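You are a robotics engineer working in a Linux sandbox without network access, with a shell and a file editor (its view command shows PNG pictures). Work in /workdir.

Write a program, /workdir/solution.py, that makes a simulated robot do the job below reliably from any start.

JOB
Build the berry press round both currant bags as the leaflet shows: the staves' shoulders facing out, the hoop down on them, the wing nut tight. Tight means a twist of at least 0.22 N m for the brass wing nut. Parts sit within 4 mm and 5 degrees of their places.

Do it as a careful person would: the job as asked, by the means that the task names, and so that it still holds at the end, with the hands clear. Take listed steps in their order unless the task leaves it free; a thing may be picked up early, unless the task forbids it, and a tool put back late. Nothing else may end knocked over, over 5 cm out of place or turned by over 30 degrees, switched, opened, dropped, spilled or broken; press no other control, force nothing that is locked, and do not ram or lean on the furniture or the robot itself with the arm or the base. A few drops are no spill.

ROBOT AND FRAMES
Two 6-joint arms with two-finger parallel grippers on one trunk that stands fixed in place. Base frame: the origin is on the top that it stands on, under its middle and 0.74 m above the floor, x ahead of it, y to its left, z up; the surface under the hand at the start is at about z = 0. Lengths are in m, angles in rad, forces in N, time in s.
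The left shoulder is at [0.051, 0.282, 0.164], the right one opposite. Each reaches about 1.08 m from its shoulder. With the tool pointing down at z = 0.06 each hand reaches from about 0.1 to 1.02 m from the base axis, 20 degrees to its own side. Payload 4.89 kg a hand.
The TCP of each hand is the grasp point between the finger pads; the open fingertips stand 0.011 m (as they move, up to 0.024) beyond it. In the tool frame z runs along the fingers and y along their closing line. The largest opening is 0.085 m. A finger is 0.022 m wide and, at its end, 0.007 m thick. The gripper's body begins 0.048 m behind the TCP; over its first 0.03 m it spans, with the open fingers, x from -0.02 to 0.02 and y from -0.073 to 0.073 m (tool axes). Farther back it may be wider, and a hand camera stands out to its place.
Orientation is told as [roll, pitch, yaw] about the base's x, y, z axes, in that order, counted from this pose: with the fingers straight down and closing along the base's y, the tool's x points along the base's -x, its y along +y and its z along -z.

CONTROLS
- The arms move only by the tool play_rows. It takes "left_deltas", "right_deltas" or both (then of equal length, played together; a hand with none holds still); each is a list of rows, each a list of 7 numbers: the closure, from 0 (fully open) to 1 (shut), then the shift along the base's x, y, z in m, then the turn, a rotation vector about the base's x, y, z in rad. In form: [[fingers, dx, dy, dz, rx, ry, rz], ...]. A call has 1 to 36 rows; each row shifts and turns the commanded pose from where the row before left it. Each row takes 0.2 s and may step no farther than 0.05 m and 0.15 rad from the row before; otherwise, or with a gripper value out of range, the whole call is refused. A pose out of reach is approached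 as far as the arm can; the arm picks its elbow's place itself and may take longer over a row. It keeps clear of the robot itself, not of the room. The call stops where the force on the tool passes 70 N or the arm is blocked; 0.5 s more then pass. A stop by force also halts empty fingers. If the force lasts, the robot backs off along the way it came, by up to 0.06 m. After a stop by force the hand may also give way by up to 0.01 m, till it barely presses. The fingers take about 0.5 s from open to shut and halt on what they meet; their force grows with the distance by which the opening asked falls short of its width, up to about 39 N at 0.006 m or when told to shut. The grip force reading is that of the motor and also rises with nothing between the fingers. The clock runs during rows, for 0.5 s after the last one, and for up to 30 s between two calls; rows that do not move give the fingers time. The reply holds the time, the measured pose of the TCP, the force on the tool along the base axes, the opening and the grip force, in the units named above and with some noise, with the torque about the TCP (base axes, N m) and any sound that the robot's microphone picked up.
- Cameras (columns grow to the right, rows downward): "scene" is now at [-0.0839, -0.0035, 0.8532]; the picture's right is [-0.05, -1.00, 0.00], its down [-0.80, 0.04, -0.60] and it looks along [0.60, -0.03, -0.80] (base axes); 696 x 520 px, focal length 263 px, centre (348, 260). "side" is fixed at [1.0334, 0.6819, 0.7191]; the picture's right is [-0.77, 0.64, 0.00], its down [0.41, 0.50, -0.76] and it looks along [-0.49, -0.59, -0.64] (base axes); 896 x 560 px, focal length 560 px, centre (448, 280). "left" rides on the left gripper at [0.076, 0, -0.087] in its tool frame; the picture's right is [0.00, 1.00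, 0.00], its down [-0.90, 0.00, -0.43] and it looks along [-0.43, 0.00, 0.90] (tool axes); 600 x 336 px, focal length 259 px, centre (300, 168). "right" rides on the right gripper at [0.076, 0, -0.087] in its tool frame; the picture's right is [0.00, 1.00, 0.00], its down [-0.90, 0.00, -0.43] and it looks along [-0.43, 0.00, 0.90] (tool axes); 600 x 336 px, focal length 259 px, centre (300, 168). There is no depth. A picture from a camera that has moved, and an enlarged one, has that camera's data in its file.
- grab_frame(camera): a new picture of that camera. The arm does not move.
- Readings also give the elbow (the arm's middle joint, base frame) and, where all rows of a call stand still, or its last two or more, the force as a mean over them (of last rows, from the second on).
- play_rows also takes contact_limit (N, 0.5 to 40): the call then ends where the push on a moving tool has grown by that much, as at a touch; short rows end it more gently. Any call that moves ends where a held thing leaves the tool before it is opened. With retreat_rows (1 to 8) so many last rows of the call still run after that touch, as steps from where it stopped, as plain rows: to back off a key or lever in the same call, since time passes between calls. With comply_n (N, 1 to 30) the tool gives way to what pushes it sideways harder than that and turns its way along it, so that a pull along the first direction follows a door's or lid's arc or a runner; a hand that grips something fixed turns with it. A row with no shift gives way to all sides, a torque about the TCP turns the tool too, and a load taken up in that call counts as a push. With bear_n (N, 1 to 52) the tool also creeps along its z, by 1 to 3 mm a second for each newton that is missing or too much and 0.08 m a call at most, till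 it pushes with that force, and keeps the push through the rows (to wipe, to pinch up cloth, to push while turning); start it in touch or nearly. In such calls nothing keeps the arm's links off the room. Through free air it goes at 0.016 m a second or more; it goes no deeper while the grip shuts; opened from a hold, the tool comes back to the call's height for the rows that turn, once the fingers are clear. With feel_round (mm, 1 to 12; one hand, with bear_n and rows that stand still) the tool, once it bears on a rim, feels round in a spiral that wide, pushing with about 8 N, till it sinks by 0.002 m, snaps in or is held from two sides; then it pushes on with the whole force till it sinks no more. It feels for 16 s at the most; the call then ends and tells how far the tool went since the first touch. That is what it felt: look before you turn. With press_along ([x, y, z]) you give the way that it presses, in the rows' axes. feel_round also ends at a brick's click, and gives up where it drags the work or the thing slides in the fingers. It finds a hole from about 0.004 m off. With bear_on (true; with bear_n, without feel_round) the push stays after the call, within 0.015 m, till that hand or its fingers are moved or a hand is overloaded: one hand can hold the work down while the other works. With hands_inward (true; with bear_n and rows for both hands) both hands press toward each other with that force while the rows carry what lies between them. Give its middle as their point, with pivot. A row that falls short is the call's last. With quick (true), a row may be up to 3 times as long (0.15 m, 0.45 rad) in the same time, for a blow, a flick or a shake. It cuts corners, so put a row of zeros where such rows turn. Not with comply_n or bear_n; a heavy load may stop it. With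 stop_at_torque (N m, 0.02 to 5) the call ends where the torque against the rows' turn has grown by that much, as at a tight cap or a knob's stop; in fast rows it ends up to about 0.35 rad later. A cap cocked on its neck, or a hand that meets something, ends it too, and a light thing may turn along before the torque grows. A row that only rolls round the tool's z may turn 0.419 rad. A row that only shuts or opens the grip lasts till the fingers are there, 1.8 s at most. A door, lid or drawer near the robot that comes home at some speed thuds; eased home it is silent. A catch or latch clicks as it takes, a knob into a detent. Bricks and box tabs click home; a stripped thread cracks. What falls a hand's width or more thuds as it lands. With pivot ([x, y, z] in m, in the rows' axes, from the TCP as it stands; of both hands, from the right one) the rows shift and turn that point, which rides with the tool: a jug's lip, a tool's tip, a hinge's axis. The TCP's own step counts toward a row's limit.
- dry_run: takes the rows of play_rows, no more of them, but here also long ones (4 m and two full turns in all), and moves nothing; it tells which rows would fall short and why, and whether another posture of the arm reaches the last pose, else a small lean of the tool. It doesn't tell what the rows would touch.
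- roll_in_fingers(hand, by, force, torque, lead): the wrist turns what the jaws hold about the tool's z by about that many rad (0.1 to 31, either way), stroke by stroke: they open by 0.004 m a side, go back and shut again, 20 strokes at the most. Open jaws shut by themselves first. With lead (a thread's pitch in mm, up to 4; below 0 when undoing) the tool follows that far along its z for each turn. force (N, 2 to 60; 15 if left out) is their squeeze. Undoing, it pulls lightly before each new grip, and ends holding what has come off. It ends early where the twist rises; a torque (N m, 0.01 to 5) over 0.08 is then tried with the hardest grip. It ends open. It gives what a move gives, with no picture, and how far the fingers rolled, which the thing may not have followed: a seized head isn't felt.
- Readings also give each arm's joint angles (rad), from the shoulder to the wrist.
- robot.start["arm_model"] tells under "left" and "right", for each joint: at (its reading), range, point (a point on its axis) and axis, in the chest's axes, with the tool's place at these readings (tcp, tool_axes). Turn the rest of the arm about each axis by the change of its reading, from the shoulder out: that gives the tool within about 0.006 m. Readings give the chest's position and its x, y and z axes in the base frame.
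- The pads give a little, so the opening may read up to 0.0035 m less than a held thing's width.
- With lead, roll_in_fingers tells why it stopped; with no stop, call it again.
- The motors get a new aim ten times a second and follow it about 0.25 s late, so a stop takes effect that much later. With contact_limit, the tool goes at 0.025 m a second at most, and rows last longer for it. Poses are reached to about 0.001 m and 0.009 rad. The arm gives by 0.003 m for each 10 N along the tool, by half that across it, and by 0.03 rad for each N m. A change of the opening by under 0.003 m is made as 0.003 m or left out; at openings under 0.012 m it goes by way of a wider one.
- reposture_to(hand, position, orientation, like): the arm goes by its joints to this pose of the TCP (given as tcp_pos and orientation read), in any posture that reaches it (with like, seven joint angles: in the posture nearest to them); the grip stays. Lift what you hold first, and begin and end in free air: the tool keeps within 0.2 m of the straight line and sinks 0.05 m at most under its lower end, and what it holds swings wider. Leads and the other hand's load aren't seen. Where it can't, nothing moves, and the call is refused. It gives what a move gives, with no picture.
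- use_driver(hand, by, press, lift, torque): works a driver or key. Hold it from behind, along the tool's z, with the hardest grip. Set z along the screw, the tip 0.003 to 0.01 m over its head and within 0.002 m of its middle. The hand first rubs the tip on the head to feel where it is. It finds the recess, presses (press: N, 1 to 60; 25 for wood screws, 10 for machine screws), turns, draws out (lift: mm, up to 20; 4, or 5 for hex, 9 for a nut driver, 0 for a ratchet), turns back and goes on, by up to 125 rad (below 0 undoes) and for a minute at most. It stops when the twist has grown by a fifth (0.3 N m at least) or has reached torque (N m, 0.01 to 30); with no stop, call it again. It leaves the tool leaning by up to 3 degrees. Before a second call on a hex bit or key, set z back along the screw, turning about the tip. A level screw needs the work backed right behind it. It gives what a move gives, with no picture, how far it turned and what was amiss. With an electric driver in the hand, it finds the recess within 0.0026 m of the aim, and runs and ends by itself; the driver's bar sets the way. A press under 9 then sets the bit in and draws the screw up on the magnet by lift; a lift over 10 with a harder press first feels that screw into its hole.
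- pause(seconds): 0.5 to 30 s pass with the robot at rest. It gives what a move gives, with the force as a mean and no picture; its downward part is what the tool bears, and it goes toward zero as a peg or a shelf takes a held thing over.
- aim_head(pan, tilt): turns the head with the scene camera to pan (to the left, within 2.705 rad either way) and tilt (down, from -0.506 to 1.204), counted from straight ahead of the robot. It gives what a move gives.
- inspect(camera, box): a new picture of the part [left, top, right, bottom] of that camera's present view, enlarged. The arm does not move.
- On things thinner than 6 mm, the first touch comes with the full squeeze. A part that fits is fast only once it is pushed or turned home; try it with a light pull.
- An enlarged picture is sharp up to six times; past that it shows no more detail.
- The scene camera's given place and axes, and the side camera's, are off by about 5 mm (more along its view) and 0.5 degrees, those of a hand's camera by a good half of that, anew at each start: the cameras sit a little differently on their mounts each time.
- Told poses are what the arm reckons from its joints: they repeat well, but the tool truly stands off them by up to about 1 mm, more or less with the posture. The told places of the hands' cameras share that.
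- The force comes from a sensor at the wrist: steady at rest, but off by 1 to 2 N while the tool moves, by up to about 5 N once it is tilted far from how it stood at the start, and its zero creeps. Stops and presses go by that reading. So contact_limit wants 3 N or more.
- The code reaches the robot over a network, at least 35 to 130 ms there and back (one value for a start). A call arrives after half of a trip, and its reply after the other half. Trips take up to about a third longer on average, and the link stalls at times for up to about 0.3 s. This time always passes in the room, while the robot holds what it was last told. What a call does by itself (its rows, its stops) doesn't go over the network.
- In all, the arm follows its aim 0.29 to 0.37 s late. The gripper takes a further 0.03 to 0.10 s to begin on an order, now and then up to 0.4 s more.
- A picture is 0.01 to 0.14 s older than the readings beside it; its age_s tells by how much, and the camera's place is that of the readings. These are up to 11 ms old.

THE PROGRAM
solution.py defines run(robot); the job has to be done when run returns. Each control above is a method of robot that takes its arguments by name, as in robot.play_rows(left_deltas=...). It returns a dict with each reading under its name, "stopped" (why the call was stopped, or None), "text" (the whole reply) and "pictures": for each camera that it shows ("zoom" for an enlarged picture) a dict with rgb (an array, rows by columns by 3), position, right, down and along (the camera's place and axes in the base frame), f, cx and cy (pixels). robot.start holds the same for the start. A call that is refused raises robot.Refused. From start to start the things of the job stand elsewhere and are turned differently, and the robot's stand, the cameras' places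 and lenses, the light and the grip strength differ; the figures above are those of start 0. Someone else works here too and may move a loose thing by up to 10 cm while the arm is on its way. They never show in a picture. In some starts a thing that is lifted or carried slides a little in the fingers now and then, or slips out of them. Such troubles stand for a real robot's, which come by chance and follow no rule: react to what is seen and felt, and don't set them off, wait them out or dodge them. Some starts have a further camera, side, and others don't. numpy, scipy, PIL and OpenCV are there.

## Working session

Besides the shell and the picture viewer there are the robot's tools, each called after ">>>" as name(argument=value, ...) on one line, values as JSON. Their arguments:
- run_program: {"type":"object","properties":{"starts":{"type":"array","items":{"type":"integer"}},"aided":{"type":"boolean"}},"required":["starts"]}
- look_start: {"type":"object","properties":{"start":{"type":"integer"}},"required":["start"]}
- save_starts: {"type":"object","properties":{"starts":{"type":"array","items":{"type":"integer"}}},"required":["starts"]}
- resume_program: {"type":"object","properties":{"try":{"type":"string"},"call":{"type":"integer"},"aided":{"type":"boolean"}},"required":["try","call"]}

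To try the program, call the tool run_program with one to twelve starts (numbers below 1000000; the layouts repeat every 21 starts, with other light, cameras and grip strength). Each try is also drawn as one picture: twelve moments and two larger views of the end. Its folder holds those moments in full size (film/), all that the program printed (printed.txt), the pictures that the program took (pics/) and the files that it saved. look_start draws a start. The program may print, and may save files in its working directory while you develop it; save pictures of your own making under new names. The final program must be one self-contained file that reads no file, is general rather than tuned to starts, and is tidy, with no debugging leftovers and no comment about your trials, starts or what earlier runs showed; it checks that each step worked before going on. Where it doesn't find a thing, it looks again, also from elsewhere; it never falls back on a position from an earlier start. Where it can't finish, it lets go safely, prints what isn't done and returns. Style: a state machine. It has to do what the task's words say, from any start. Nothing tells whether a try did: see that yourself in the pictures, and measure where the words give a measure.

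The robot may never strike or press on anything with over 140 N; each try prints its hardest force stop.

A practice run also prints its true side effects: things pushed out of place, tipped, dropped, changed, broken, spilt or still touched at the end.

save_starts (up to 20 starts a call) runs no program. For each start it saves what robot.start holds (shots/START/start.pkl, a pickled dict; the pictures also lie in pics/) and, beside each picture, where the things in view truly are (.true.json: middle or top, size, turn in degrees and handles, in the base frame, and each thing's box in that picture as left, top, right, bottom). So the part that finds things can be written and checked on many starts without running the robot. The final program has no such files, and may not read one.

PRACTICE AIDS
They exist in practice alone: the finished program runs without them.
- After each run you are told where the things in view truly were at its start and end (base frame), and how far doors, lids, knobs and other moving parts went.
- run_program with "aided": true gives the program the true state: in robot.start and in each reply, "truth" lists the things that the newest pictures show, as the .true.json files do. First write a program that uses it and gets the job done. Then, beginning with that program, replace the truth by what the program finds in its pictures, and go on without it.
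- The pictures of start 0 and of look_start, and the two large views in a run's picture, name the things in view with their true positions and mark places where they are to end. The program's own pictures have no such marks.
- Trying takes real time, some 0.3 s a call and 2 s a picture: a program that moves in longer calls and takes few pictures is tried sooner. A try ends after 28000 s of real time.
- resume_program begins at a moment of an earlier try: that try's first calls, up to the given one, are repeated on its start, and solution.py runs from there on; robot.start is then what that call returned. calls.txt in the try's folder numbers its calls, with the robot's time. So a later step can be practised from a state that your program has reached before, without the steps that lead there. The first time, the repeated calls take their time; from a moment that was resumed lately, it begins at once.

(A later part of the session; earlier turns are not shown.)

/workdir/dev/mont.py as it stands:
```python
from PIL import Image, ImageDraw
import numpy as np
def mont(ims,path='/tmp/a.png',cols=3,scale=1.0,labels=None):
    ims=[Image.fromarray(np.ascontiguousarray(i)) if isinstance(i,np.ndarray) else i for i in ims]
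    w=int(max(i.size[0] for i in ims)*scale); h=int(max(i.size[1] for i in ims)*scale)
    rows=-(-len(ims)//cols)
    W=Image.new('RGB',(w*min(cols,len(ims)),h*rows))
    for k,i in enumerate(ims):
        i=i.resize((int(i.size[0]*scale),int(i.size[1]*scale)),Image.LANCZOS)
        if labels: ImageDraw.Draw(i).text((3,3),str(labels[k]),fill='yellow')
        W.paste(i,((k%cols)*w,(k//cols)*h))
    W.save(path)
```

```bash
cd /workdir; cat src/70_job.py
```

```text
# ---------------------------------------------------------------- the job

PLACES = {
    "bag": [pose([0, 0, 31 * MM], axes) for axes in (UPRIGHT, HALF_TURN)],
    "stave": [pose(axes=rot_z(k * 36 * DEG)) @ pose([67 * MM, 0, 31 * MM]) for k in range(10)],
    "hoop": [pose([0, 0, 105 * MM])],
    "board": [pose([0, 0, 101 * MM], axes) for axes in (UPRIGHT, HALF_TURN)],
    "block": [pose([x * MM, 0, 129 * MM], rot_z(np.pi / 2)) for x in (-25, 25)],
    "plate": [pose([0, 0, 153 * MM])],
    "nut": [pose([0, 0, 171 * MM])]}
AIMS = dict(PLACES, bag=[place @ pose([0, 1.5 * MM, 0]) for place in PLACES["bag"]], nut=[pose([0, 0, 197 * MM])])
ENTRY = {"bag": 18, "stave": 20, "hoop": 26, "board": 30, "block": 6, "plate": 48, "nut": 4}

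UNSEEN = Thing(Shape([box(300, 750, -700, 700, 0, 200)], spacing=200, skin=30), np.eye(4))
SURVEY = [(0.44, 0.56, 0.42), (0.30, 0.33, 0.32), (0.44, 0.30, 0.30), (0.57, 0.33, 0.32), (0.44, 0.04, 0.18)]
ROUND_BASE = [(0, 0, 0), (-0.13, 0, 0), (0, 0.14, -1.5), (0.12, 0, -2.4), (0, -0.11, 1.4), (0.08, 0.1, 0)]
SETTLED = np.array([20 * MM, 20 * MM, 0.3 * MM, 0.1 * DEG, 0.1 * DEG, 20 * DEG])
HELD = np.array([2 * MM, 0.3 * MM, 2 * MM, 0.5 * DEG, 5 * DEG, 1 * DEG])


class Setback(Exception):
    """A step did not go as planned. The job lets go, looks round and carries on from what it sees."""


class Stuck(Exception):
    """The job cannot go on."""


def follow_part(views, part, others, reach=5 * MM, give=LOOSE):
    """Fits a part near where it was. Gives the score and the pose."""
    others = items(thing for thing in nearby(others, part.middle, 0.2) if isinstance(thing, Part) and thing is not part)
    frame = slide(views, part.shape, part.frame, square_grid(reach, 1.25 * MM), 0.8 * MM, others)[1]
    frames = [fit(views, part.shape, start, others, reaches=(2.5, 1.5, 1, 1), give=give) for start in (part.frame, frame)]
    return max(((edge_score(views, part.shape, frame, others), frame) for frame in frames), key=first)


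class Job:
    """The state machine. Each state does one thing and returns the next state."""

    def __init__(self, robot):
        self.robot = robot
        self.left, self.right = Arm(robot, "left"), Arm(robot, "right")
        self.left.other, self.right.other = self.right, self.left
        self.behind = Thing(BEHIND, np.eye(4))
        self.leaflet = self.leaflet_home = self.base = None
        self.mats, self.cloth, self.loose, self.built = {}, [], [], {}
        self.arm = self.part = self.transfer = self.held = None
        self.surveyed = False
        self.setbacks = 0

    # ------------------------------------------------------------ what is known

    def parts(self):
        return [*self.loose, *self.built.values()]

    def things(self, but=None):
        things = [self.behind, self.leaflet, self.base, *self.mats.values(), *self.cloth, *self.parts()]
        return [thing for thing in things if thing is not None and thing is not but] + [UNSEEN] * (not self.surveyed)

    def ground(self):
        return Ground(self.things(but=self.part if self.held is not None else None))

    def move_base(self, frame):
        frame = pose([*frame[:2, 3], 0], rot_z(heading(frame[:, 0])))
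        for part in self.built.values():
            part.frame = frame @ inverse(self.base.frame) @ part.frame
        self.base.frame = frame

    def open_slots(self, name):
        return [slot for slot in range(len(PLACES[name])) if (name, slot) not in self.built]

    def goals(self, kind, slots):
        return [(slot, self.base.frame @ AIMS[kind.name][slot] @ pose(axes=twin)) for slot in slots for twin in kind.twins]

    def misfit(self, part, slot):
        """How far a part is from its place: distance and angle."""
        place = self.base.frame @ PLACES[part.kind.name][slot]
        angle = min(apart(part.frame, place @ pose(axes=twin))[1] for twin in part.kind.twins)
        return np.linalg.norm(part.middle - carry(place, part.shape.middle)), angle

    # ------------------------------------------------------------ moving about

    def points(self, arm):
        load = [carry(self.held, self.part.shape.skin)] if self.held is not None and arm is self.arm else []
        return np.vstack([hand_points(arm.width), *load])

    def try_to_go(self, arm, end):
        frames = route(arm, self.ground(), arm.pose, end, self.points(arm))
        if frames is None:
            note("no route", arm.name, end[:3, 3])  # dev
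            return False
        stopped = arm.follow(frames)
        if stopped or apart(arm.pose, end)[0] > 8 * MM:
            raise Setback(f"the {arm.name} arm did not arrive: {stopped}")
        return True

    def go(self, arm, end):
        if not self.try_to_go(arm, end):
            raise Setback(f"no way for the {arm.name} arm")

    def raised(self, arm, tool, least=0.0):
        """The pose over `tool` from which the hand and its load can travel."""
        return shifted(tool, UP * max(least, self.ground().depth(carry(tool, self.points(arm)), TRAVEL_MARGIN)))

    def park(self, arm):
        end = pose([0.34, 0.56 * arm.side, 0.48], DOWN)
        if apart(arm.pose, end)[0] > 0.01:
            self.go(arm, end)

    # ------------------------------------------------------------ the leaflet

    def find_leaflet(self):
        view = View(self.robot.grab_frame(camera="scene")["pictures"]["scene"])
        score, frame = max((slide([view], LEAFLET, pose([0.27, 0, 0], rot_z(angle * DEG)), square_grid(0.17, 5 * MM), 4 * MM)
                            for angle in range(-20, 21, 2)), key=first)
        self.leaflet = Thing(LEAFLET, fit([view], LEAFLET, frame, reaches=(8, 5, 3, 3), give=FLAT))
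        note("leaflet", score, self.leaflet.frame[:2, 3], heading(self.leaflet.frame[:, 0]) / DEG)  # dev

    def slide_leaflet(self, shift):
        """Takes the leaflet's stand by its top edge and slides it along its own length."""
        frame = self.leaflet.frame
        down, behind = unit(frame[:3, :3] @ [143, 0, -267.5]), Ground([self.behind])
        options = []
        for arm, along, lean in itertools.product((self.left, self.right), np.arange(0, 0.191, 0.01), range(-30, 11, 10)):
            closing = arm.side * unit(np.cross(down, frame[:3, 1]))
            approach = np.cos(lean * DEG) * down - arm.side * np.sin(lean * DEG) * frame[:3, 1]
            grip = pose(carry(frame, [-0.144, arm.side * along, 0.267]) + 5 * MM * down,
                        np.column_stack([np.cross(closing, approach), closing, approach]))
            tools = np.array([shifted(grip, share * shift - back * down) for share in (0, 1) for back in (0, 0.06)])
            if arm_room(arm, tools, behind).min() > 0 and arm.side * (2 * frame[1, 3] + shift[1]) <= 0.02:
                room = (behind.distance(posture(arm.side, tools)[1]) - BALLS).min()
                options.append((room - abs(lean) * 0.1 * MM, arm, grip))
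        for _, arm, grip in sorted(options, key=first, reverse=True)[:20]:
            arm.set_width(0.05)
            if self.try_to_go(arm, shifted(grip, -0.06 * down)):
                arm.move(grip, 0.08, contact_limit=8)
                arm.set_width(0)
                arm.move(shifted(arm.pose, shift), 0.05, contact_limit=15)
                arm.set_width(0.04)
                arm.move(shifted(arm.pose, -0.06 * down), 0.1)
                self.leaflet.frame = shifted(frame, shift)
                self.go(arm, pose([0.40, 0.26 * arm.side, 0.42], DOWN))
                arm.set_width(WIDEST)
                break
        self.find_leaflet()

    # ------------------------------------------------------------ looking round

    def survey_views(self, arm):
        self.park(arm.other)
        arm.set_width(WIDEST)
        return [arm.wide_view() for x, y, aim in SURVEY
                if self.try_to_go(arm, looking(np.array([x, arm.side * y, 0.5]), [0.54, arm.side * aim, 0]))]

    def base_views(self, arm):
        middle = self.base.frame[:3, 3] + 0.06 * UP
        return [arm.view((125, 70, 475, 266)) for x, y, swing in ROUND_BASE
                if self.try_to_go(arm, looking(middle + [x, arm.side * y, 0.33], middle, arm.side * swing))]

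    def find_base(self, views):
        score, frame = locate(views[-3:], BASE, pose([0.48, 0, 0]), 0.2, range(0, 36, 6))
        if score < 0.3:
            raise Setback("the press's base is not in sight")
        frame = max((frame @ pose(axes=rot_z(k * 36 * DEG)) for k in range(10)),
                    key=lambda frame: slide(views, RIB_AND_SPOUT, frame, square_grid(2 * MM, MM), MM)[0])
        note("base", score, frame[:2, 3], heading(frame[:, 0]) / DEG)  # dev
        if self.base is None:
            self.base = Thing(BASE, frame)
        self.move_base(frame)

    def calibrate_camera(self, arm, views):
        close = self.base_views(arm)
        frame, arm.mount = calibrate(close, BASE, self.base.frame)
        note("mount", arm.name, len(close), arm.mount[:3, 3] / MM, turn_vector(arm.mount[:3, :3]) / DEG, edge_score(close, BASE, frame), frame[:2, 3])  # dev
        self.move_base(frame)
        for view in views:
            view.camera = view.told @ arm.mount

    def take_stock(self, arm, views):
        """Finds the mat, the loose parts and the cloth on an arm's side of the table."""
        shape = TRAY if arm is self.left else RACK
        self.mats[arm.name] = Thing(shape, locate(views, shape, pose([0.51, 0.31 * arm.side, 0]), 0.16, range(-14, 15, 2))[1])
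        for part in [part for part in self.loose if part.middle[1] * arm.side > -0.05]:
            score, part.frame = follow_part(views, part, self.parts())
            if score < FOUND:
                self.loose.remove(part)
        low, high = sorted((0.74 * arm.side, -0.14 * arm.side))
        search = Search(views, [0.2, low, -8 * MM], [0.72, high, 0.16 if self.built else 0.12])
        usual = ("bag", "stave", "plate") if arm is self.right else ("nut", "hoop", "board", "block")
        for wide, name in itertools.product((False, True), KINDS if self.surveyed else usual):
            missing = KINDS[name].count - sum(part.kind.name == name for part in self.parts())
            if missing:
                self.loose += search.find(KINDS[name], missing, self.things(), wide)
        if arm is self.right:
            self.cloth = search.cloth(self.things())
        note("stock", arm.name, [(name, sum(part.kind.name == name for part in self.loose)) for name in KINDS])  # dev
        show("stock", views[len(views) // 2], [self.base, self.mats[arm.name], *self.parts()])  # dev

    # ------------------------------------------------------------ the states

    def make_room(self):
        """Slides the leaflet between the shoulders, where the upper arms pass it on both sides."""
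        for arm in (self.left, self.right):
            if arm.pose[2, 3] < 0.4:
                arm.move(shifted(arm.pose, UP * (0.4 - arm.pose[2, 3])))
        self.find_leaflet()
        self.leaflet_home = self.leaflet.frame
        for arm in (self.left, self.right):
            self.go(arm, pose([0.40, 0.26 * arm.side, 0.42], DOWN))
        offset = carry(self.leaflet.frame, [-0.115, 0, 0.215])[1]
        if abs(offset) > 0.025:
            self.slide_leaflet(-offset / self.leaflet.frame[1, 1] * self.leaflet.frame[:3, 1])
        return self.first_survey

    def first_survey(self):
        for arm in (self.right, self.left):
            views = self.survey_views(arm)
            if self.base is None:
                self.find_base(views)
            self.calibrate_camera(arm, views)
            self.take_stock(arm, views)
        self.surveyed = True
        return self.choose

    def survey(self):
        """Looks over the table again, first on the side where the work was."""
        for arm in (self.arm, self.arm.other):
            views = self.survey_views(arm)
            self.find_base(views)
            self.take_stock(arm, views)
            if len(self.parts()) == sum(kind.count for kind in KINDS.values()):
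                break
        return self.choose

    def choose(self):
        """Takes the next step of the leaflet and picks a part, an arm and a grasp for it."""
        checkpoint(self)  # dev
        name = next((name for name in KINDS if self.open_slots(name)), None)
        if name is None:
            return self.finish
        parts = sorted((part for part in self.loose if part.kind.name == name),
                       key=lambda part: (tilt_of(part.frame) > 40 * DEG, np.linalg.norm(part.middle - self.base.middle)))
        if not parts:
            raise Setback(f"no {name} is in sight")
        for plan in (self.plan_fitting, self.plan_shifting):
            options = []
            for part in parts:
                arm = self.left if part.middle[1] > self.base.frame[1, 3] else self.right
                self.park(arm.other)
                transfer = plan(arm, part)
                if transfer:
                    options.append((transfer.merit, arm, part, transfer))
                    if transfer.merit > 0.6:
                        break
            if options:
                _, self.arm, self.part, self.transfer = max(options, key=first)
                note("==", name, self.transfer.slot, self.arm.name, self.part.middle, "merit", self.transfer.merit, self.transfer.pick_slack / MM, self.transfer.place_slack / MM, "t", self.arm.reply["clock"])  # dev
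                return self.approach
        raise Stuck(f"no {name} can be reached")

    def plan_fitting(self, arm, part):
        kind, ground = part.kind, Ground(self.things(but=part))
        slots = sorted(self.open_slots(kind.name), key=lambda slot: arm.side * carry(
            self.base.frame @ PLACES[kind.name][slot], kind.shape.middle)[1])
        picks = rated(arm, part.frame, FITTING[kind.name], ground)
        for some in (slots[:2], slots[2:]):
            transfer = best_transfer(arm, part, FITTING[kind.name], self.goals(kind, some), ground, picks)
            if transfer:
                return transfer
        return None

    def plan_shifting(self, arm, part):
        return set_down(arm, part, Ground(self.things(but=part)))

    def approach(self):
        """Comes over the part and looks at it from two places."""
        arm, part, transfer = self.arm, self.part, self.transfer
        self.park(arm.other)
        planned, tool = part.frame, part.frame @ transfer.grasp.frame
        arm.set_width(transfer.grasp.width + transfer.pick_slack)
        ready = shifted(tool, APPROACH * way_out(tool))
        asides = [shifted(ready, way * 0.05 * tool[:3, 1]) for way in (1, -1, 0)]
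        if not any(self.try_to_go(arm, self.raised(arm, aside, 0.07)) for aside in asides):
            raise Setback(f"no way to the {part.kind.name}")
        views = [arm.close_view(part.shape, part.frame)]
        self.confirm(views, part, 8 * MM)
        if apart(part.frame, planned)[0] > 3 * MM:
            return self.choose
        self.go(arm, self.raised(arm, ready))
        if arm.move(ready, 0.1, contact_limit=8):
            raise Setback("the hand met something on its way down")
        views.append(arm.close_view(part.shape, part.frame))
        self.confirm(views, part, 3 * MM)
        show("approach", views[-1], [part], self.parts())  # dev
        if apart(part.frame, planned)[0] > 3 * MM or apart(part.frame, planned)[1] > 3 * DEG:
            return self.choose
        return self.grip

    def confirm(self, views, part, reach):
        give = np.array([5 * MM, 5 * MM, 0.3 * MM if len(views) < 2 else MM, 0.5 * DEG, 0.5 * DEG, 5 * DEG])
        score, frame = follow_part(views, part, self.parts(), reach, give)
        note("  seen", score, (carry(frame, part.shape.middle) - part.middle) / MM, apart(frame, part.frame)[1] / DEG, "tilt", tilt_of(frame) / DEG, "z", carry(frame, part.shape.corners)[:, 2].min() / MM)  # dev
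        if score < 0.4:
            show("lost", views[-1], [part], self.parts())  # dev
            raise Setback(f"the {part.kind.name} is not where it was")
        part.frame = frame

    def grip(self):
        arm, part, grasp = self.arm, self.part, self.transfer.grasp
        tool = part.frame @ grasp.frame
        arm.move(shifted(tool, APPROACH * way_out(tool)), 0.05)
        if arm.creep(tool, 4 * MM, 6) and apart(arm.pose, tool)[0] > 3 * MM:
            raise Setback(f"the fingers met something at the {part.kind.name}")
        arm.set_width(0)
        note("  gripped", (arm.width - grasp.width) / MM, arm.squeeze, arm.force)  # dev
        if abs(arm.width - grasp.width + MM) > 3.5 * MM:
            raise Setback(f"the fingers did not close on the {part.kind.name}")
        self.held = inverse(arm.pose) @ part.frame
        self.held[1, 3] = inverse(grasp.frame)[1, 3]
        if arm.creep(shifted(arm.pose, 0.02 * UP), 4 * MM, 20):
            raise Setback(f"the {part.kind.name} did not come up")
        return self.bring

    def look_in_hand(self):
        """Measures how the part sits in the fingers."""
        arm, part = self.arm, self.part
        view = arm.close_view(part.shape, arm.pose @ self.held)
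        frame = fit([view], part.shape, arm.pose @ self.held, reaches=(3, 2, 1, 0.7, 0.7), give=HELD, axes=arm.pose[:3, :3])
        score = edge_score([view], part.shape, frame)
        held = inverse(arm.pose) @ frame
        note("  in hand", score, (held - self.held)[:3, 3] / MM, turn_vector(held[:3, :3] @ self.held[:3, :3].T) / DEG, arm.width / MM)  # dev
        self.held, part.frame = held, frame
        show("held", view, [part])  # dev
        if score < 0.35:
            raise Setback(f"the {part.kind.name} is not in the fingers as it should be")

    def look_at_base(self, arm):
        view = arm.close_view(BASE, self.base.frame)
        others = items([*self.built.values(), self.part])
        frame = slide([view], BASE, self.base.frame, square_grid(5 * MM, MM), 0.7 * MM, others)[1]
        frame = fit([view], BASE, frame, others, reaches=(2, 1.5, 1, 1), give=SETTLED)
        score = edge_score([view], BASE, frame, others)
        note("  base", score, (frame - self.base.frame)[:3, 3] / MM, wrap(heading(frame[:, 0]) - heading(self.base.frame[:, 0])) / DEG)  # dev
        if score < 0.35:
            show("nobase", view, [self.base], self.parts())  # dev
            raise Setback("the press's base is not where it was")
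        self.move_base(frame)
        return view, frame

    def bring(self):
        """Carries the part over its goal and measures both there."""
        arm, transfer = self.arm, self.transfer
        self.go(arm, self.raised(arm, transfer.goal @ inverse(self.held)))
        self.look_in_hand()
        if transfer.slot is not None:
            within = inverse(self.base.frame) @ transfer.goal
            view, frame = self.look_at_base(arm)
            transfer.goal = self.base.frame @ within
            show("over", view, [self.base, *self.built.values(), self.part])  # dev
        return self.lower

    def lower(self):
        arm, part, transfer = self.arm, self.part, self.transfer
        tool = transfer.goal @ inverse(self.held)
        entry = ENTRY[part.kind.name] * MM if transfer.slot is not None else 6 * MM
        arm.move(shifted(tool, UP * max(arm.pose[2, 3] - tool[2, 3], entry)), 0.05)
        stopped = arm.creep(shifted(tool, entry * UP), 5 * MM, 8)
        if not stopped:
            stopped = arm.creep(shifted(tool, -3 * MM * UP), 1.2 * MM, 6)
        part.frame = arm.pose @ self.held
        note("  lowered", (part.frame - transfer.goal)[:3, 3] / MM, arm.force, arm.torque, stopped)  # dev
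        if part.kind.name == "nut" and transfer.slot is not None:
            return self.screw
        if part.frame[2, 3] - transfer.goal[2, 3] > 2.5 * MM:
            raise Stuck("did not go down")
        return self.release

    def screw(self):
        checkpoint(self, "nut")  # dev
        raise Stuck("nut")

    def release(self):
        arm, part, transfer = self.arm, self.part, self.transfer
        arm.set_width(transfer.grasp.width + transfer.place_slack)
        self.held = None
        if arm.creep(shifted(arm.pose, APPROACH * UP), 5 * MM, 8):
            raise Setback("the hand caught on its way up")
        arm.move(self.raised(arm, arm.pose, 0.03))
        return self.check

    def check(self):
        """Looks whether the part stays where it was put."""
        arm, part, slot = self.arm, self.part, self.transfer.slot
        if slot is not None:
            self.look_at_base(arm)
        view = arm.close_view(part.shape, part.frame)
        self.confirm([view], part, 5 * MM)
        show("put", view, [part], self.parts())  # dev
        if slot is not None:
            distance, angle = self.misfit(part, slot)
            note("  misfit", distance / MM, angle / DEG)  # dev
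            if distance < 3.2 * MM and angle < 4 * DEG:
                self.loose.remove(part)
                self.built[part.kind.name, slot] = part
        return self.choose

    def finish(self):
        return None


def run(robot):
    job, state = start(robot)  # dev
    while state:
        try:
            state = state()
        except (Setback, Stuck) as trouble:
            print("Stopped:", trouble)
            break
```

```bash
cd /workdir; cat dev/tail.py dev/ck.py; ls runs; ls runs/014_start0 | head -120; cat dev/resume.txt
```

```text
# ---- dev helpers
import os, pickle, time, json, signal
def _dog(*a): raise SystemExit('watchdog')
np.set_printoptions(precision=2, suppress=True, linewidth=200)
CALLS, SHOWN, T0 = [0], [0], time.time()
def _fmt(v):
    if isinstance(v, (float, np.floating)): return f"{v:.3g}" if abs(v) < 100 else f"{v:.1f}"
    if isinstance(v, np.ndarray): return "[" + " ".join(_fmt(float(round(x, 3 if np.abs(v).max() < 0.8 else 1))) for x in v.ravel()) + "]"
    return str(v)
def note(*a, level=1):
    line = " ".join(_fmt(v) for v in a)
    with open("log.txt", "a") as f: f.write(f"{CALLS[0]:4d} {time.time() - T0:5.0f} {line}\n")
    if level == 0: print(line)
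def show(name, view, things, others=()):
    im = view.rgb.copy(); its = items(things); occl = its + items([o for o in others if o not in things])
    for shape, frame in its:
        e = Edges(view, shape, frame, [o for o in occl if o[1] is not frame and o[0] is not BASE and o[0] is not RACK and o[0] is not TRAY])
        if len(e.own):
            for u, v in view.project(carry(frame, e.own)): cv2.circle(im, (int(u * 16), int(v * 16)), 10, (0, 255, 0), -1, cv2.LINE_AA, 4)
    cv2.imwrite(f"o{CALLS[0]:04d}_{name}.jpg", im[..., ::-1])
class Counting:
    def __init__(self, robot): self._r = robot
    def __getattr__(self, name):
        v = getattr(self._r, name)
        if not callable(v) or isinstance(v, type): return v
        def call(*a, **k):
            CALLS[0] += 1
            signal.alarm(0)
            r = v(*a, **k)
            signal.alarm(400)
            if CALLS[0] > 1800 or time.time() - T0 > 3600: raise SystemExit("watchdog: too long")
            return r
        return call
_NAMES = {id(globals()[n]): n for n in "BASE RACK TRAY LEAFLET BEHIND".split()}
class _P(pickle.Pickler):
    def persistent_id(self, o):
        if isinstance(o, type) and o.__module__ == Job.__module__ and globals().get(o.__name__) is o: return ("global", o.__name__)
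        if isinstance(o, Kind): return ("kind", o.name)
        if isinstance(o, Shape):
            if id(o) in _NAMES: return ("global", _NAMES[id(o)])
            for k in KINDS.values():
                if k.shape is o: return ("shape", k.name)
        if isinstance(o, Counting): return ("robot", "")
def checkpoint(job, tag=""):
    for t in job.things() + job.parts(): t._drawn_at, t._patches = None, {}
    with open(f"ck{CALLS[0]:04d}{tag}.pkl", "wb") as f: _P(f).dump(job.__dict__)
    note("checkpoint", tag, len(job.built))
def start(robot):
    proxy = Counting(robot); signal.signal(signal.SIGALRM, _dog)
    if robot.start.get("clock", 1) == 0:
        job = Job(proxy); return job, job.make_room
    path, state = open("/workdir/dev/resume.txt").read().split()[:2]
    class U(pickle.Unpickler):
        def persistent_load(self, p):
            return {"kind": lambda: KINDS[p[1]], "shape": lambda: KINDS[p[1]].shape, "global": lambda: globals()[p[1]], "robot": lambda: proxy}[p[0]]()
        def find_class(self, m, n):
            return globals()[n] if n in ("Arm", "Thing", "Part", "Shape", "Solid", "Transfer", "Grasp", "View") else super().find_class(m, n)
    job = Job.__new__(Job); job.__dict__.update(U(open(path, "rb")).load())
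    CALLS[0] = int(os.path.basename(path)[2:6])
    if os.path.exists("/workdir/dev/exp.py"): exec(open("/workdir/dev/exp.py").read(), globals())
    return job, getattr(job, state) if hasattr(job, state) else (lambda: globals()[state](job))
import sys
src=open('/workdir/solution.py').read()
exec(compile(src,'solution.py','exec'))
def load_ck(path):
    class U(pickle.Unpickler):
        def persistent_load(self, p):
            return {"kind": lambda: KINDS[p[1]], "shape": lambda: KINDS[p[1]].shape, "global": lambda: globals()[p[1]], "robot": lambda: None}[p[0]]()
    job = Job.__new__(Job); job.__dict__.update(U(open(path, "rb")).load()); return job
def note(*a,level=1): print(" ".join(_fmt(v) for v in a))
import glob, re
def run_views(d):
    """call number -> View (with mount and hand), from a run folder"""
    rows={}; last=0
    for l in open(d+'/log.txt'):
        m=re.match(r'\s*(\d+)\s+\d+     (left|right) \d+ .* w ([\d.]+)',l)
        if m: rows[int(m[1])]=(m[2],float(m[3]))
        last=int(l.split()[0])
    pics=sorted((f for f in glob.glob(d+'/pics/*.json') if not os.path.basename(f).startswith('000')),key=lambda f:int(os.path.basename(f).split('_')[0]))
    first=min(rows); calls=[c for c in range(first,last+1) if c not in rows]
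    job=load_ck(sorted(glob.glob(d+'/ck*.pkl'))[0])
    table=dict(zip(calls,pics))
    def get(c):
        f=table[c]; p=json.load(open(f)); p={k:np.array(v) if isinstance(v,list) else v for k,v in p.items()}
        p['rgb']=cv2.imread(f[:-4]+'png')[...,::-1]
        name,w=rows[max(r for r in rows if r<c)]
        v=View(p,getattr(job,name).mount)
        tool=v.told@inverse(pose(LENS,np.column_stack([Y_AXIS,np.cross(SIGHT,Y_AXIS),SIGHT])))
        v.hand=[(fingers(round(w)),tool)]; v.tool=tool
        return v
    return get
_l=open('/workdir/dev/lib.py').read(); exec(_l[_l.index('def overlay'):])
sys.path.insert(0,'/workdir/dev')
from mont import mont
002_start0
003_start0
004_start0
005_start0
006_start2
007_start1
008_start17
009_start17
009_start18
010_start5
011_start0
011_start1
011_start12
011_start13
011_start14
011_start18
011_start2
011_start3
012_start0
013_start0
014_start0
ck0093.pkl
ck0116.pkl
ck0139.pkl
ck0161.pkl
ck0183.pkl
ck0204.pkl
ck0226.pkl
ck0247.pkl
ck0269.pkl
ck0291.pkl
ck0313.pkl
ck0334.pkl
ck0356.pkl
ck0377.pkl
ck0399.pkl
ck0420.pkl
ck0442.pkl
ck0464.pkl
ck0485.pkl
ck0506.pkl
ck0528.pkl
ck0552.pkl
log.txt
o0054_stock.jpg
o0093_stock.jpg
o0100_approach.jpg
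o0107_held.jpg
o0108_over.jpg
o0116_put.jpg
o0123_approach.jpg
o0130_held.jpg
o0131_over.jpg
o0139_put.jpg
o0146_approach.jpg
o0152_held.jpg
o0153_over.jpg
o0161_put.jpg
o0168_approach.jpg
o0174_held.jpg
o0175_over.jpg
o0183_put.jpg
o0189_approach.jpg
o0195_held.jpg
o0196_over.jpg
o0204_put.jpg
o0211_approach.jpg
o0217_held.jpg
o0218_over.jpg
o0226_put.jpg
o0232_approach.jpg
o0238_held.jpg
o0239_over.jpg
o0247_put.jpg
o0253_approach.jpg
o0260_held.jpg
o0261_over.jpg
o0269_put.jpg
o0276_approach.jpg
o0282_held.jpg
o0283_over.jpg
o0291_put.jpg
o0297_approach.jpg
o0304_held.jpg
o0305_over.jpg
o0313_put.jpg
o0319_approach.jpg
o0325_held.jpg
o0326_over.jpg
o0334_put.jpg
o0340_approach.jpg
o0347_held.jpg
o0348_over.jpg
o0356_put.jpg
o0362_approach.jpg
o0368_held.jpg
o0369_over.jpg
o0377_put.jpg
o0384_approach.jpg
o0390_held.jpg
o0391_over.jpg
o0399_put.jpg
o0405_approach.jpg
o0411_held.jpg
o0412_over.jpg
o0420_put.jpg
o0427_approach.jpg
o0433_held.jpg
o0434_over.jpg
o0442_put.jpg
o0448_approach.jpg
o0455_held.jpg
o0456_over.jpg
o0464_put.jpg
o0470_approach.jpg
o0476_held.jpg
o0477_over.jpg
o0485_put.jpg
o0491_approach.jpg
o0497_held.jpg
o0498_over.jpg
o0506_put.jpg
o0512_approach.jpg
o0519_held.jpg
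o0520_over.jpg
o0528_put.jpg
o0535_approach.jpg
o0542_held.jpg
o0543_over.jpg
o0552_put.jpg
o0559_approach.jpg
pics
printed.txt
solution.pycat: dev/resume.txt: No such file or directory
```

```bash
cd /workdir; grep -v "^ *[0-9]* *[0-9]*     " runs/014_start0/log.txt | grep -v checkpoint | awk 'NR<32 || NR>105' | cut -c1-150; tail -12 runs/014_start0/log.txt; ls runs/013_start0 runs/012_start0 | head -30
```

```text
  15    18 leaflet 0.748 [0.27 -0.005] -2.59
  42    38 base 0.535 [0.465 -0.008] 94.2
  54    54 mount right 6 [1.2 3 2.9] [-0.04 -0.393 0.311] 0.95 [0.469 -0.012]
  54    65 stock right [('bag', 2), ('stave', 10), ('hoop', 0), ('board', 0), ('block', 0), ('plate', 1), ('nut', 0)]
  93   102 mount left 6 [-0.3 0.6 -1.4] [0.124 -0.133 0.317] 0.949 [0.469 -0.011]
  93   110 stock left [('bag', 2), ('stave', 10), ('hoop', 1), ('board', 2), ('block', 2), ('plate', 1), ('nut', 1)]
  94   117 == bag 1 right [0.559 -0.248 0.042] merit 0.87 16 10 t 94.9
  97   122   seen 0.57 [-1.2 0 -0.2] 0.602 tilt 1.42 z 5.99
 100   124   seen 0.744 [0.3 0.8 -1.5] 0.531 tilt 0.977 z 4.61
 103   127   gripped -2.2 38.1 [-0.1 0.2 0.2]
 107   136   in hand 0.564 [1.3 0.6 -2.3] [0.261 0.248 -0.08] 41.2
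 108   136   base 0.963 [0.3 -0.9 -0.3] 0.118
 111   146   lowered [-0.5 0.6 -1.9] [-1 1.4 2.3] [-0.14 -0.07 0] None
 115   149   base 0.949 [0.056 0.171 -0.281] -0.0154
 116   150   seen 0.654 [1.6 1.7 -0.1] 0.753 tilt 0.596 z 28.7
 116   150   misfit 4.02 0.819
 117   154 == bag 0 left [0.502 -0.007 0.064] merit 0.851 16 10 t 145.7
 120   159   seen 0.619 [-0.1 -1.4 -0.3] 0.644 tilt 0.145 z 28.5
 123   163   seen 0.73 [0 0.1 -0.9] 0.249 tilt 0.11 z 27.6
 126   166   gripped -2.2 39 [-4.1 -0.1 2.9]
 130   174   in hand 0.786 [3.2 -0.1 0.7] [-0.7 1 0.1] 41.2
 131   175   base 0.93 [-0.426 0.536 -0.016] -0.112
 134   183   lowered [-0.2 0.1 -2.5] [0.5 0.4 -0.5] [-0.13 0.05 0.03] None
 138   186   base 0.95 [0.092 -0.222 0.057] 0.0052
 139   187   seen 0.779 [-0.059 -0.069 0.078] 1.35 tilt 0.429 z 28.4
 139   187   misfit 3.12 1.41
 140   191 == bag 1 right [0.637 -0.433 0.041] merit 0.568 16 6 t 201.2
 143   195   seen 0.631 [-0 1 -0.2] 1.09 tilt 1.53 z 4.88
 146   196   seen 0.749 [-0.231 -0.045 -0.776] 0.214 tilt 1.73 z 4.03
 149   199   gripped -1.8 38.8 [-0.1 0.1 2.7]
 152   204   in hand 0.695 [-1.6 0.1 -1.1] [1.1 -1.7 -0.5] 41.6
 313   395   misfit 1.12 0.563
 313   396 == stave 7 right [0.346 -0.324 0.049] merit 0.621 16 6 t 611.9
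 316   399   seen 0.898 [-0.71 -0.672 -0.048] 0.825 tilt 0.274 z 0.897
 319   401   seen 0.928 [0.306 -0.255 -0.7] 0.176 tilt 0.294 z 0.203
 322   404   gripped 0 39 [0.5 -1.3 0.4]
 325   410   in hand 0.883 [0.9 0.3 0.2] [0.243 0.473 0.639] 12
 326   410   base 0.904 [0.113 -0.062 -0.469] -0.122
 329   418   lowered [-0.6 0.2 -1.3] [-1.5 -0.2 5.2] [-0.06 -0.06 0.03] None
 333   421   base 0.864 [-0.052 -0.178 -0.27] 0.0402
 334   422   seen 0.804 [0.059 -0.468 0.031] 0.434 tilt 0.167 z 29.7
 334   422   misfit 1.27 0.286
 334   423 == stave 3 right [0.53 -0.374 0.057] merit 0.955 16 10 t 653.4
 337   426   seen 0.889 [0.591 -0.538 -0.01] 0.343 tilt 0.165 z 8.48
 340   428   seen 0.914 [0.014 -0.014 0.091] 0.0495 tilt 0.166 z 8.57
 343   431   gripped 0 39.1 [-1.3 1 0.1]
 347   441   in hand 0.872 [-0.562 -0.113 0.586] [0.299 0.082 0.435] 12
 348   442   base 0.859 [-1 -0.3 -0] 0.00894
 351   449   lowered [0.654 -0.226 -0.662] [-0.3 -0.6 4.7] [0.02 0.08 0.02] None
 355   452   base 0.86 [0.15 0.017 -0.066] -0.0223
 356   453   seen 0.803 [0.226 -0.368 0.043] 0.396 tilt 0.299 z 30.3
 356   453   misfit 1.09 0.433
 356   454 == stave 4 right [0.419 -0.434 0.056] merit 0.955 16 10 t 698.9
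 359   457   seen 0.824 [0.355 -0.767 -0.041] 0.717 tilt 0.127 z 8.32
 362   459   seen 0.874 [-0.087 -0.162 0.373] 0.105 tilt 0.201 z 8.68
 365   462   gripped 0 39.1 [1 -0.2 0.1]
 368   468   in hand 0.848 [0.473 -0.528 0.483] [-0.008 0.539 0.028] 12
 369   468   base 0.876 [0.099 -0.36 0.046] -0.0226
 372   476   lowered [-0.2 0.1 -0.8] [-1 -0.1 5.8] [-0.15 0.03 0.01] None
 376   479   base 0.836 [0.377 -0.06 -0.137] -0.00899
 377   480   seen 0.802 [0.518 -0.154 0.015] 0.293 tilt 0.123 z 30.2
 377   480   misfit 0.811 0.161
 377   481 == stave 5 right [0.362 -0.422 0.048] merit 0.955 16 10 t 737.3
 381   486   seen 0.816 [0.4 -1.3 -0] 0.567 tilt 0.178 z -0.296
 384   488   seen 0.86 [-0.09 -0.083 -0.114] 0.0744 tilt 0.223 z -0.419
 387   491   gripped 0 38.8 [-1.3 0.3 0]
 390   498   in hand 0.885 [-0.8 0.1 -0.1] [0.105 -0.135 -0.248] 12
 391   498   base 0.886 [0.6 1.5 0.2] 0.0628
 394   506   lowered [0.2 -0.2 -0.9] [0 -1.6 5.1] [0.12 0.13 0.1] None
 398   509   base 0.873 [-0.173 -0.296 0.091] 0.0512
 399   510   seen 0.852 [-0.254 0.356 0.006] 0.309 tilt 0.114 z 30
 399   510   misfit 0.954 0.358
 399   510 == stave 6 right [0.544 -0.439 0.057] merit 0.792 16 10 t 783.2
 402   513   seen 0.879 [0.601 0.214 -0.062] 0.628 tilt 0.36 z 8.92
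 405   515   seen 0.918 [0.3 -0.4 -1] 0.274 tilt 0.332 z 7.93
 408   517   gripped 0 39 [0.2 -0.9 0.8]
 411   524   in hand 0.878 [0.719 -0.211 0.186] [0.207 0.623 0.033] 12
 412   524   base 0.887 [-0.018 -0.723 -0.118] -0.0373
 415   531   lowered [-0.2 -0.3 -1.1] [-1.9 -0.2 3.2] [-0.02 -0.14 0] None
 419   535   base 0.873 [-0.143 0.017 -0.157] 0.0626
 420   535   seen 0.856 [0.303 0.034 0.016] 0.125 tilt 0.195 z 29.8
 420   535   misfit 1.16 0.226
 421   539 == hoop 0 left [0.46 0.245 0.025] merit 0.852 16 10 t 399.3
 424   542   seen 0.901 [0.657 0.4 0.105] 0.322 tilt 0.241 z 16.6
 427   544   seen 0.874 [0.083 -0.177 0.086] 0.248 tilt 0.44 z 16.4
 430   547   gripped 0.1 39 [0.1 0.4 2.2]
 433   555   in hand 0.901 [-2.2 0.3 0.1] [-0.326 -0.32 0.09] 14.1
 434   555   base 0.846 [-0.9 1.1 -0.1] -0.251
 437   562   lowered [0.493 -0.055 0.722] [0.1 -0.7 0.8] [0.22 0.05 0.01] stopped in row 25 (left hand): the force on the tool changed by as much as w
 441   565   base 0.819 [0.046 -0.171 -0.082] 0.14
 442   566   seen 0.843 [-0.313 0.285 -0.435] 0.0522 tilt 0.164 z 105.1
 442   566   misfit 0.502 0.281
 442   568 == board 0 left [0.609 0.234 0.023] merit 0.437 16 3 t 869.4
 445   573   seen 0.773 [0.566 0.737 -0.072] 0.527 tilt 0.305 z 8.2
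 448   575   seen 0.797 [-0.038 -0.314 -0.228] 0.208 tilt 0.101 z 8.19
 451   578   gripped 0.1 39.2 [0.6 1.1 1.6]
 455   587   in hand 0.712 [-1.5 -0.1 -0.6] [0.2 -4.4 -0] 14.1
 456   588   base 0.904 [0.9 0.4 -0.1] -0.0195
 459   596   lowered [0.8 0 2.3] [-0.7 -0.4 1.1] [0.07 -0.08 0.05] stopped in row 28 (left hand): the force on the tool changed by as much as was aske
 463   600   base 0.876 [-0.225 -0.389 -0.118] -0.178
 464   600   seen 0.776 [-0.1 1.8 -0.3] 0.509 tilt 0.398 z 102.6
 464   600   misfit 2.97 0.809
 464   602 == board 1 left [0.654 0.366 0.022] merit 0.437 16 3 t 918.5
 467   605   seen 0.797 [-0.73 0.788 -0.242] 0.234 tilt 11 z 0.169
 470   607   seen 0.818 [0.03 0.238 -0.307] 0.291 tilt 11 z 0.0905
 473   611   gripped 0.1 38.8 [0.5 0.6 1.5]
 476   617   in hand 0.84 [2.1 0.5 -0.4] [0.123 0.51 0.715] 14.1
 477   618   base 0.839 [0.593 0.153 -0.249] 0.0884
 480   627   lowered [0.8 -0.7 -0.3] [-0.9 -0.2 4.2] [0.12 0.03 0.04] None
 484   631   base 0.821 [-0.096 0.009 -0.196] -0.0192
 485   631   seen 0.842 [0.1 0.8 -0.2] 0.465 tilt 0.14 z 100.3
 485   631   misfit 1.23 0.869
 485   632 == block 0 left [0.366 0.403 0.019] merit 0.748 16 10 t 963.1
 488   636   seen 0.805 [-1 -0.3 -0.2] 0.123 tilt 8.21 z -0.0273
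 491   638   seen 0.87 [0.6 -0.3 -1.1] 0.27 tilt 8.39 z -1.25
 494   640   gripped -0.1 38.6 [0.3 0.4 0.9]
 497   646   in hand 0.739 [0.779 0.631 -0.098] [0.3 0.9 0.3] 23.9
 498   646   base 0.881 [-0.444 0.551 -0.119] -0.00669
 501   651   lowered [0.3 -0.4 -1.7] [-0.2 0.2 2.8] [-0.09 -0.03 0] None
 505   655   base 0.833 [0.086 -0.031 -0.063] 0.0129
 506   655   seen 0.801 [0.075 0.53 0.022] 0.0996 tilt 0.202 z 127.1
 506   655   misfit 1.76 1.7
 506   656 == block 1 left [0.659 0.462 0.014] merit 0.748 16 10 t 1000.0
 509   660   seen 0.753 [-0.9 0.2 -0.1] 0.618 tilt 0.732 z 1.05
 512   662   seen 0.786 [-0.5 0.5 -1.8] 0.532 tilt 0.643 z -0.376
 515   664   gripped -0.1 37.9 [-0.1 0.3 0.1]
 519   674   in hand 0.653 [-0.9 -0.6 -1.6] [-0.3 -2.3 -0.1] 23.9
 520   674   base 0.879 [-0.552 -0.573 0.041] 0.0927
 523   681   lowered [0.4 0.2 1.3] [0.5 0.1 0.1] [-0.05 0.05 0] stopped in row 8 (left hand): the force on the tool changed by as much as was asked; t
 527   685   base 0.868 [-0.002 -0.19 0.101] 0.0568
 528   686   seen 0.714 [1.2 0.6 -0.1] 0.573 tilt 0.283 z 129.6
 528   686   misfit 2.25 3.33
 529   689 == plate 0 right [0.649 -0.303 0.018] merit 1.01 16 10 t 830.3
 532   692   seen 0.824 [0.608 0.344 0.007] 0.383 tilt 0.0938 z 8.98
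 535   695   seen 0.875 [-0.19 -0.07 -0.283] 0.306 tilt 0.206 z 8.68
 538   697   gripped -1.6 38.8 [-0.6 -0.1 0.6]
 542   708   in hand 0.85 [-0.371 -0.28 0.059] [-0.028 0.011 0.083] 30.4
 543   708   base 0.803 [0.311 -0.541 -0.55] -0.0118
 547   722   lowered [0.2 0.3 1.8] [-0.1 -0.1 -1.2] [-0.02 -0.01 0] stopped in row 7 (right hand): the force on the tool changed by as much as was ask
 551   726   base 0.689 [0.228 -0.367 -0.451] -0.0786
 552   727   seen 0.766 [-0.254 0.408 -0.043] 0.147 tilt 0.313 z 152.5
 552   727   misfit 2.16 6.55
 553   730 == plate 0 left [0.469 -0.011 0.162] merit 0.84 16 10 t 1052.0
 556   734   seen 0.781 [-0.147 0.702 0.034] 0.16 tilt 0.173 z 152.6
 559   737   seen 0.792 [0.056 0.125 0.013] 0.259 tilt 0.142 z 152.6
 562   741   gripped -1.6 38.9 [-1 -0.1 0.2]
 553   730 == plate 0 left [0.469 -0.011 0.162] merit 0.84 16 10 t 1052.0
 554   731     left 3 {} off [0 -0.1 0] 0.115 F [-0.3 -0.2 -0.2] w 47.7 None
 555   734     left 29 {} off [-0.1 -0.5 0.4] 0.303 F [-0.2 0.5 0.2] w 47.7 None
 556   734   seen 0.781 [-0.147 0.702 0.034] 0.16 tilt 0.173 z 152.6
 557   735     left 6 {} off [-0.5 0.3 -0.4] 0.247 F [-0.8 -0.3 0.5] w 47.7 None
 558   736     left 4 {'contact_limit': 8} off [0.3 0.5 0] 0.248 F [0 -0.2 0.7] w 47.7 None
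 559   737   seen 0.792 [0.056 0.125 0.013] 0.259 tilt 0.142 z 152.6
 560   737     left 4 {} off [0.6 -0.3 0] 0.214 F [-0.3 0 -0.2] w 47.7 None
 561   738     left 8 {'contact_limit': 6} off [-0.2 -0.2 -0.3] 0.105 F [0 0.3 0.5] w 47.7 None
 562   741     left 3 {} off [0 0 0.4] 0 F [-1 -0.1 0.2] w 30.4 None
 562   741   gripped -1.6 38.9 [-1 -0.1 0.2]
 563   743     left 5 {'contact_limit': 20} off [0.1 0.2 0.1] 0.162 F [-0.1 0.1 -2] w 30.4 None
runs/012_start0:
calls.txt
film
film.png
pics
printed.txt
solution.py

runs/013_start0:
calls.txt
ck0093.pkl
film
film.png
log.txt
o0054_stock.jpg
o0093_stock.jpg
pics
printed.txt
solution.py
```

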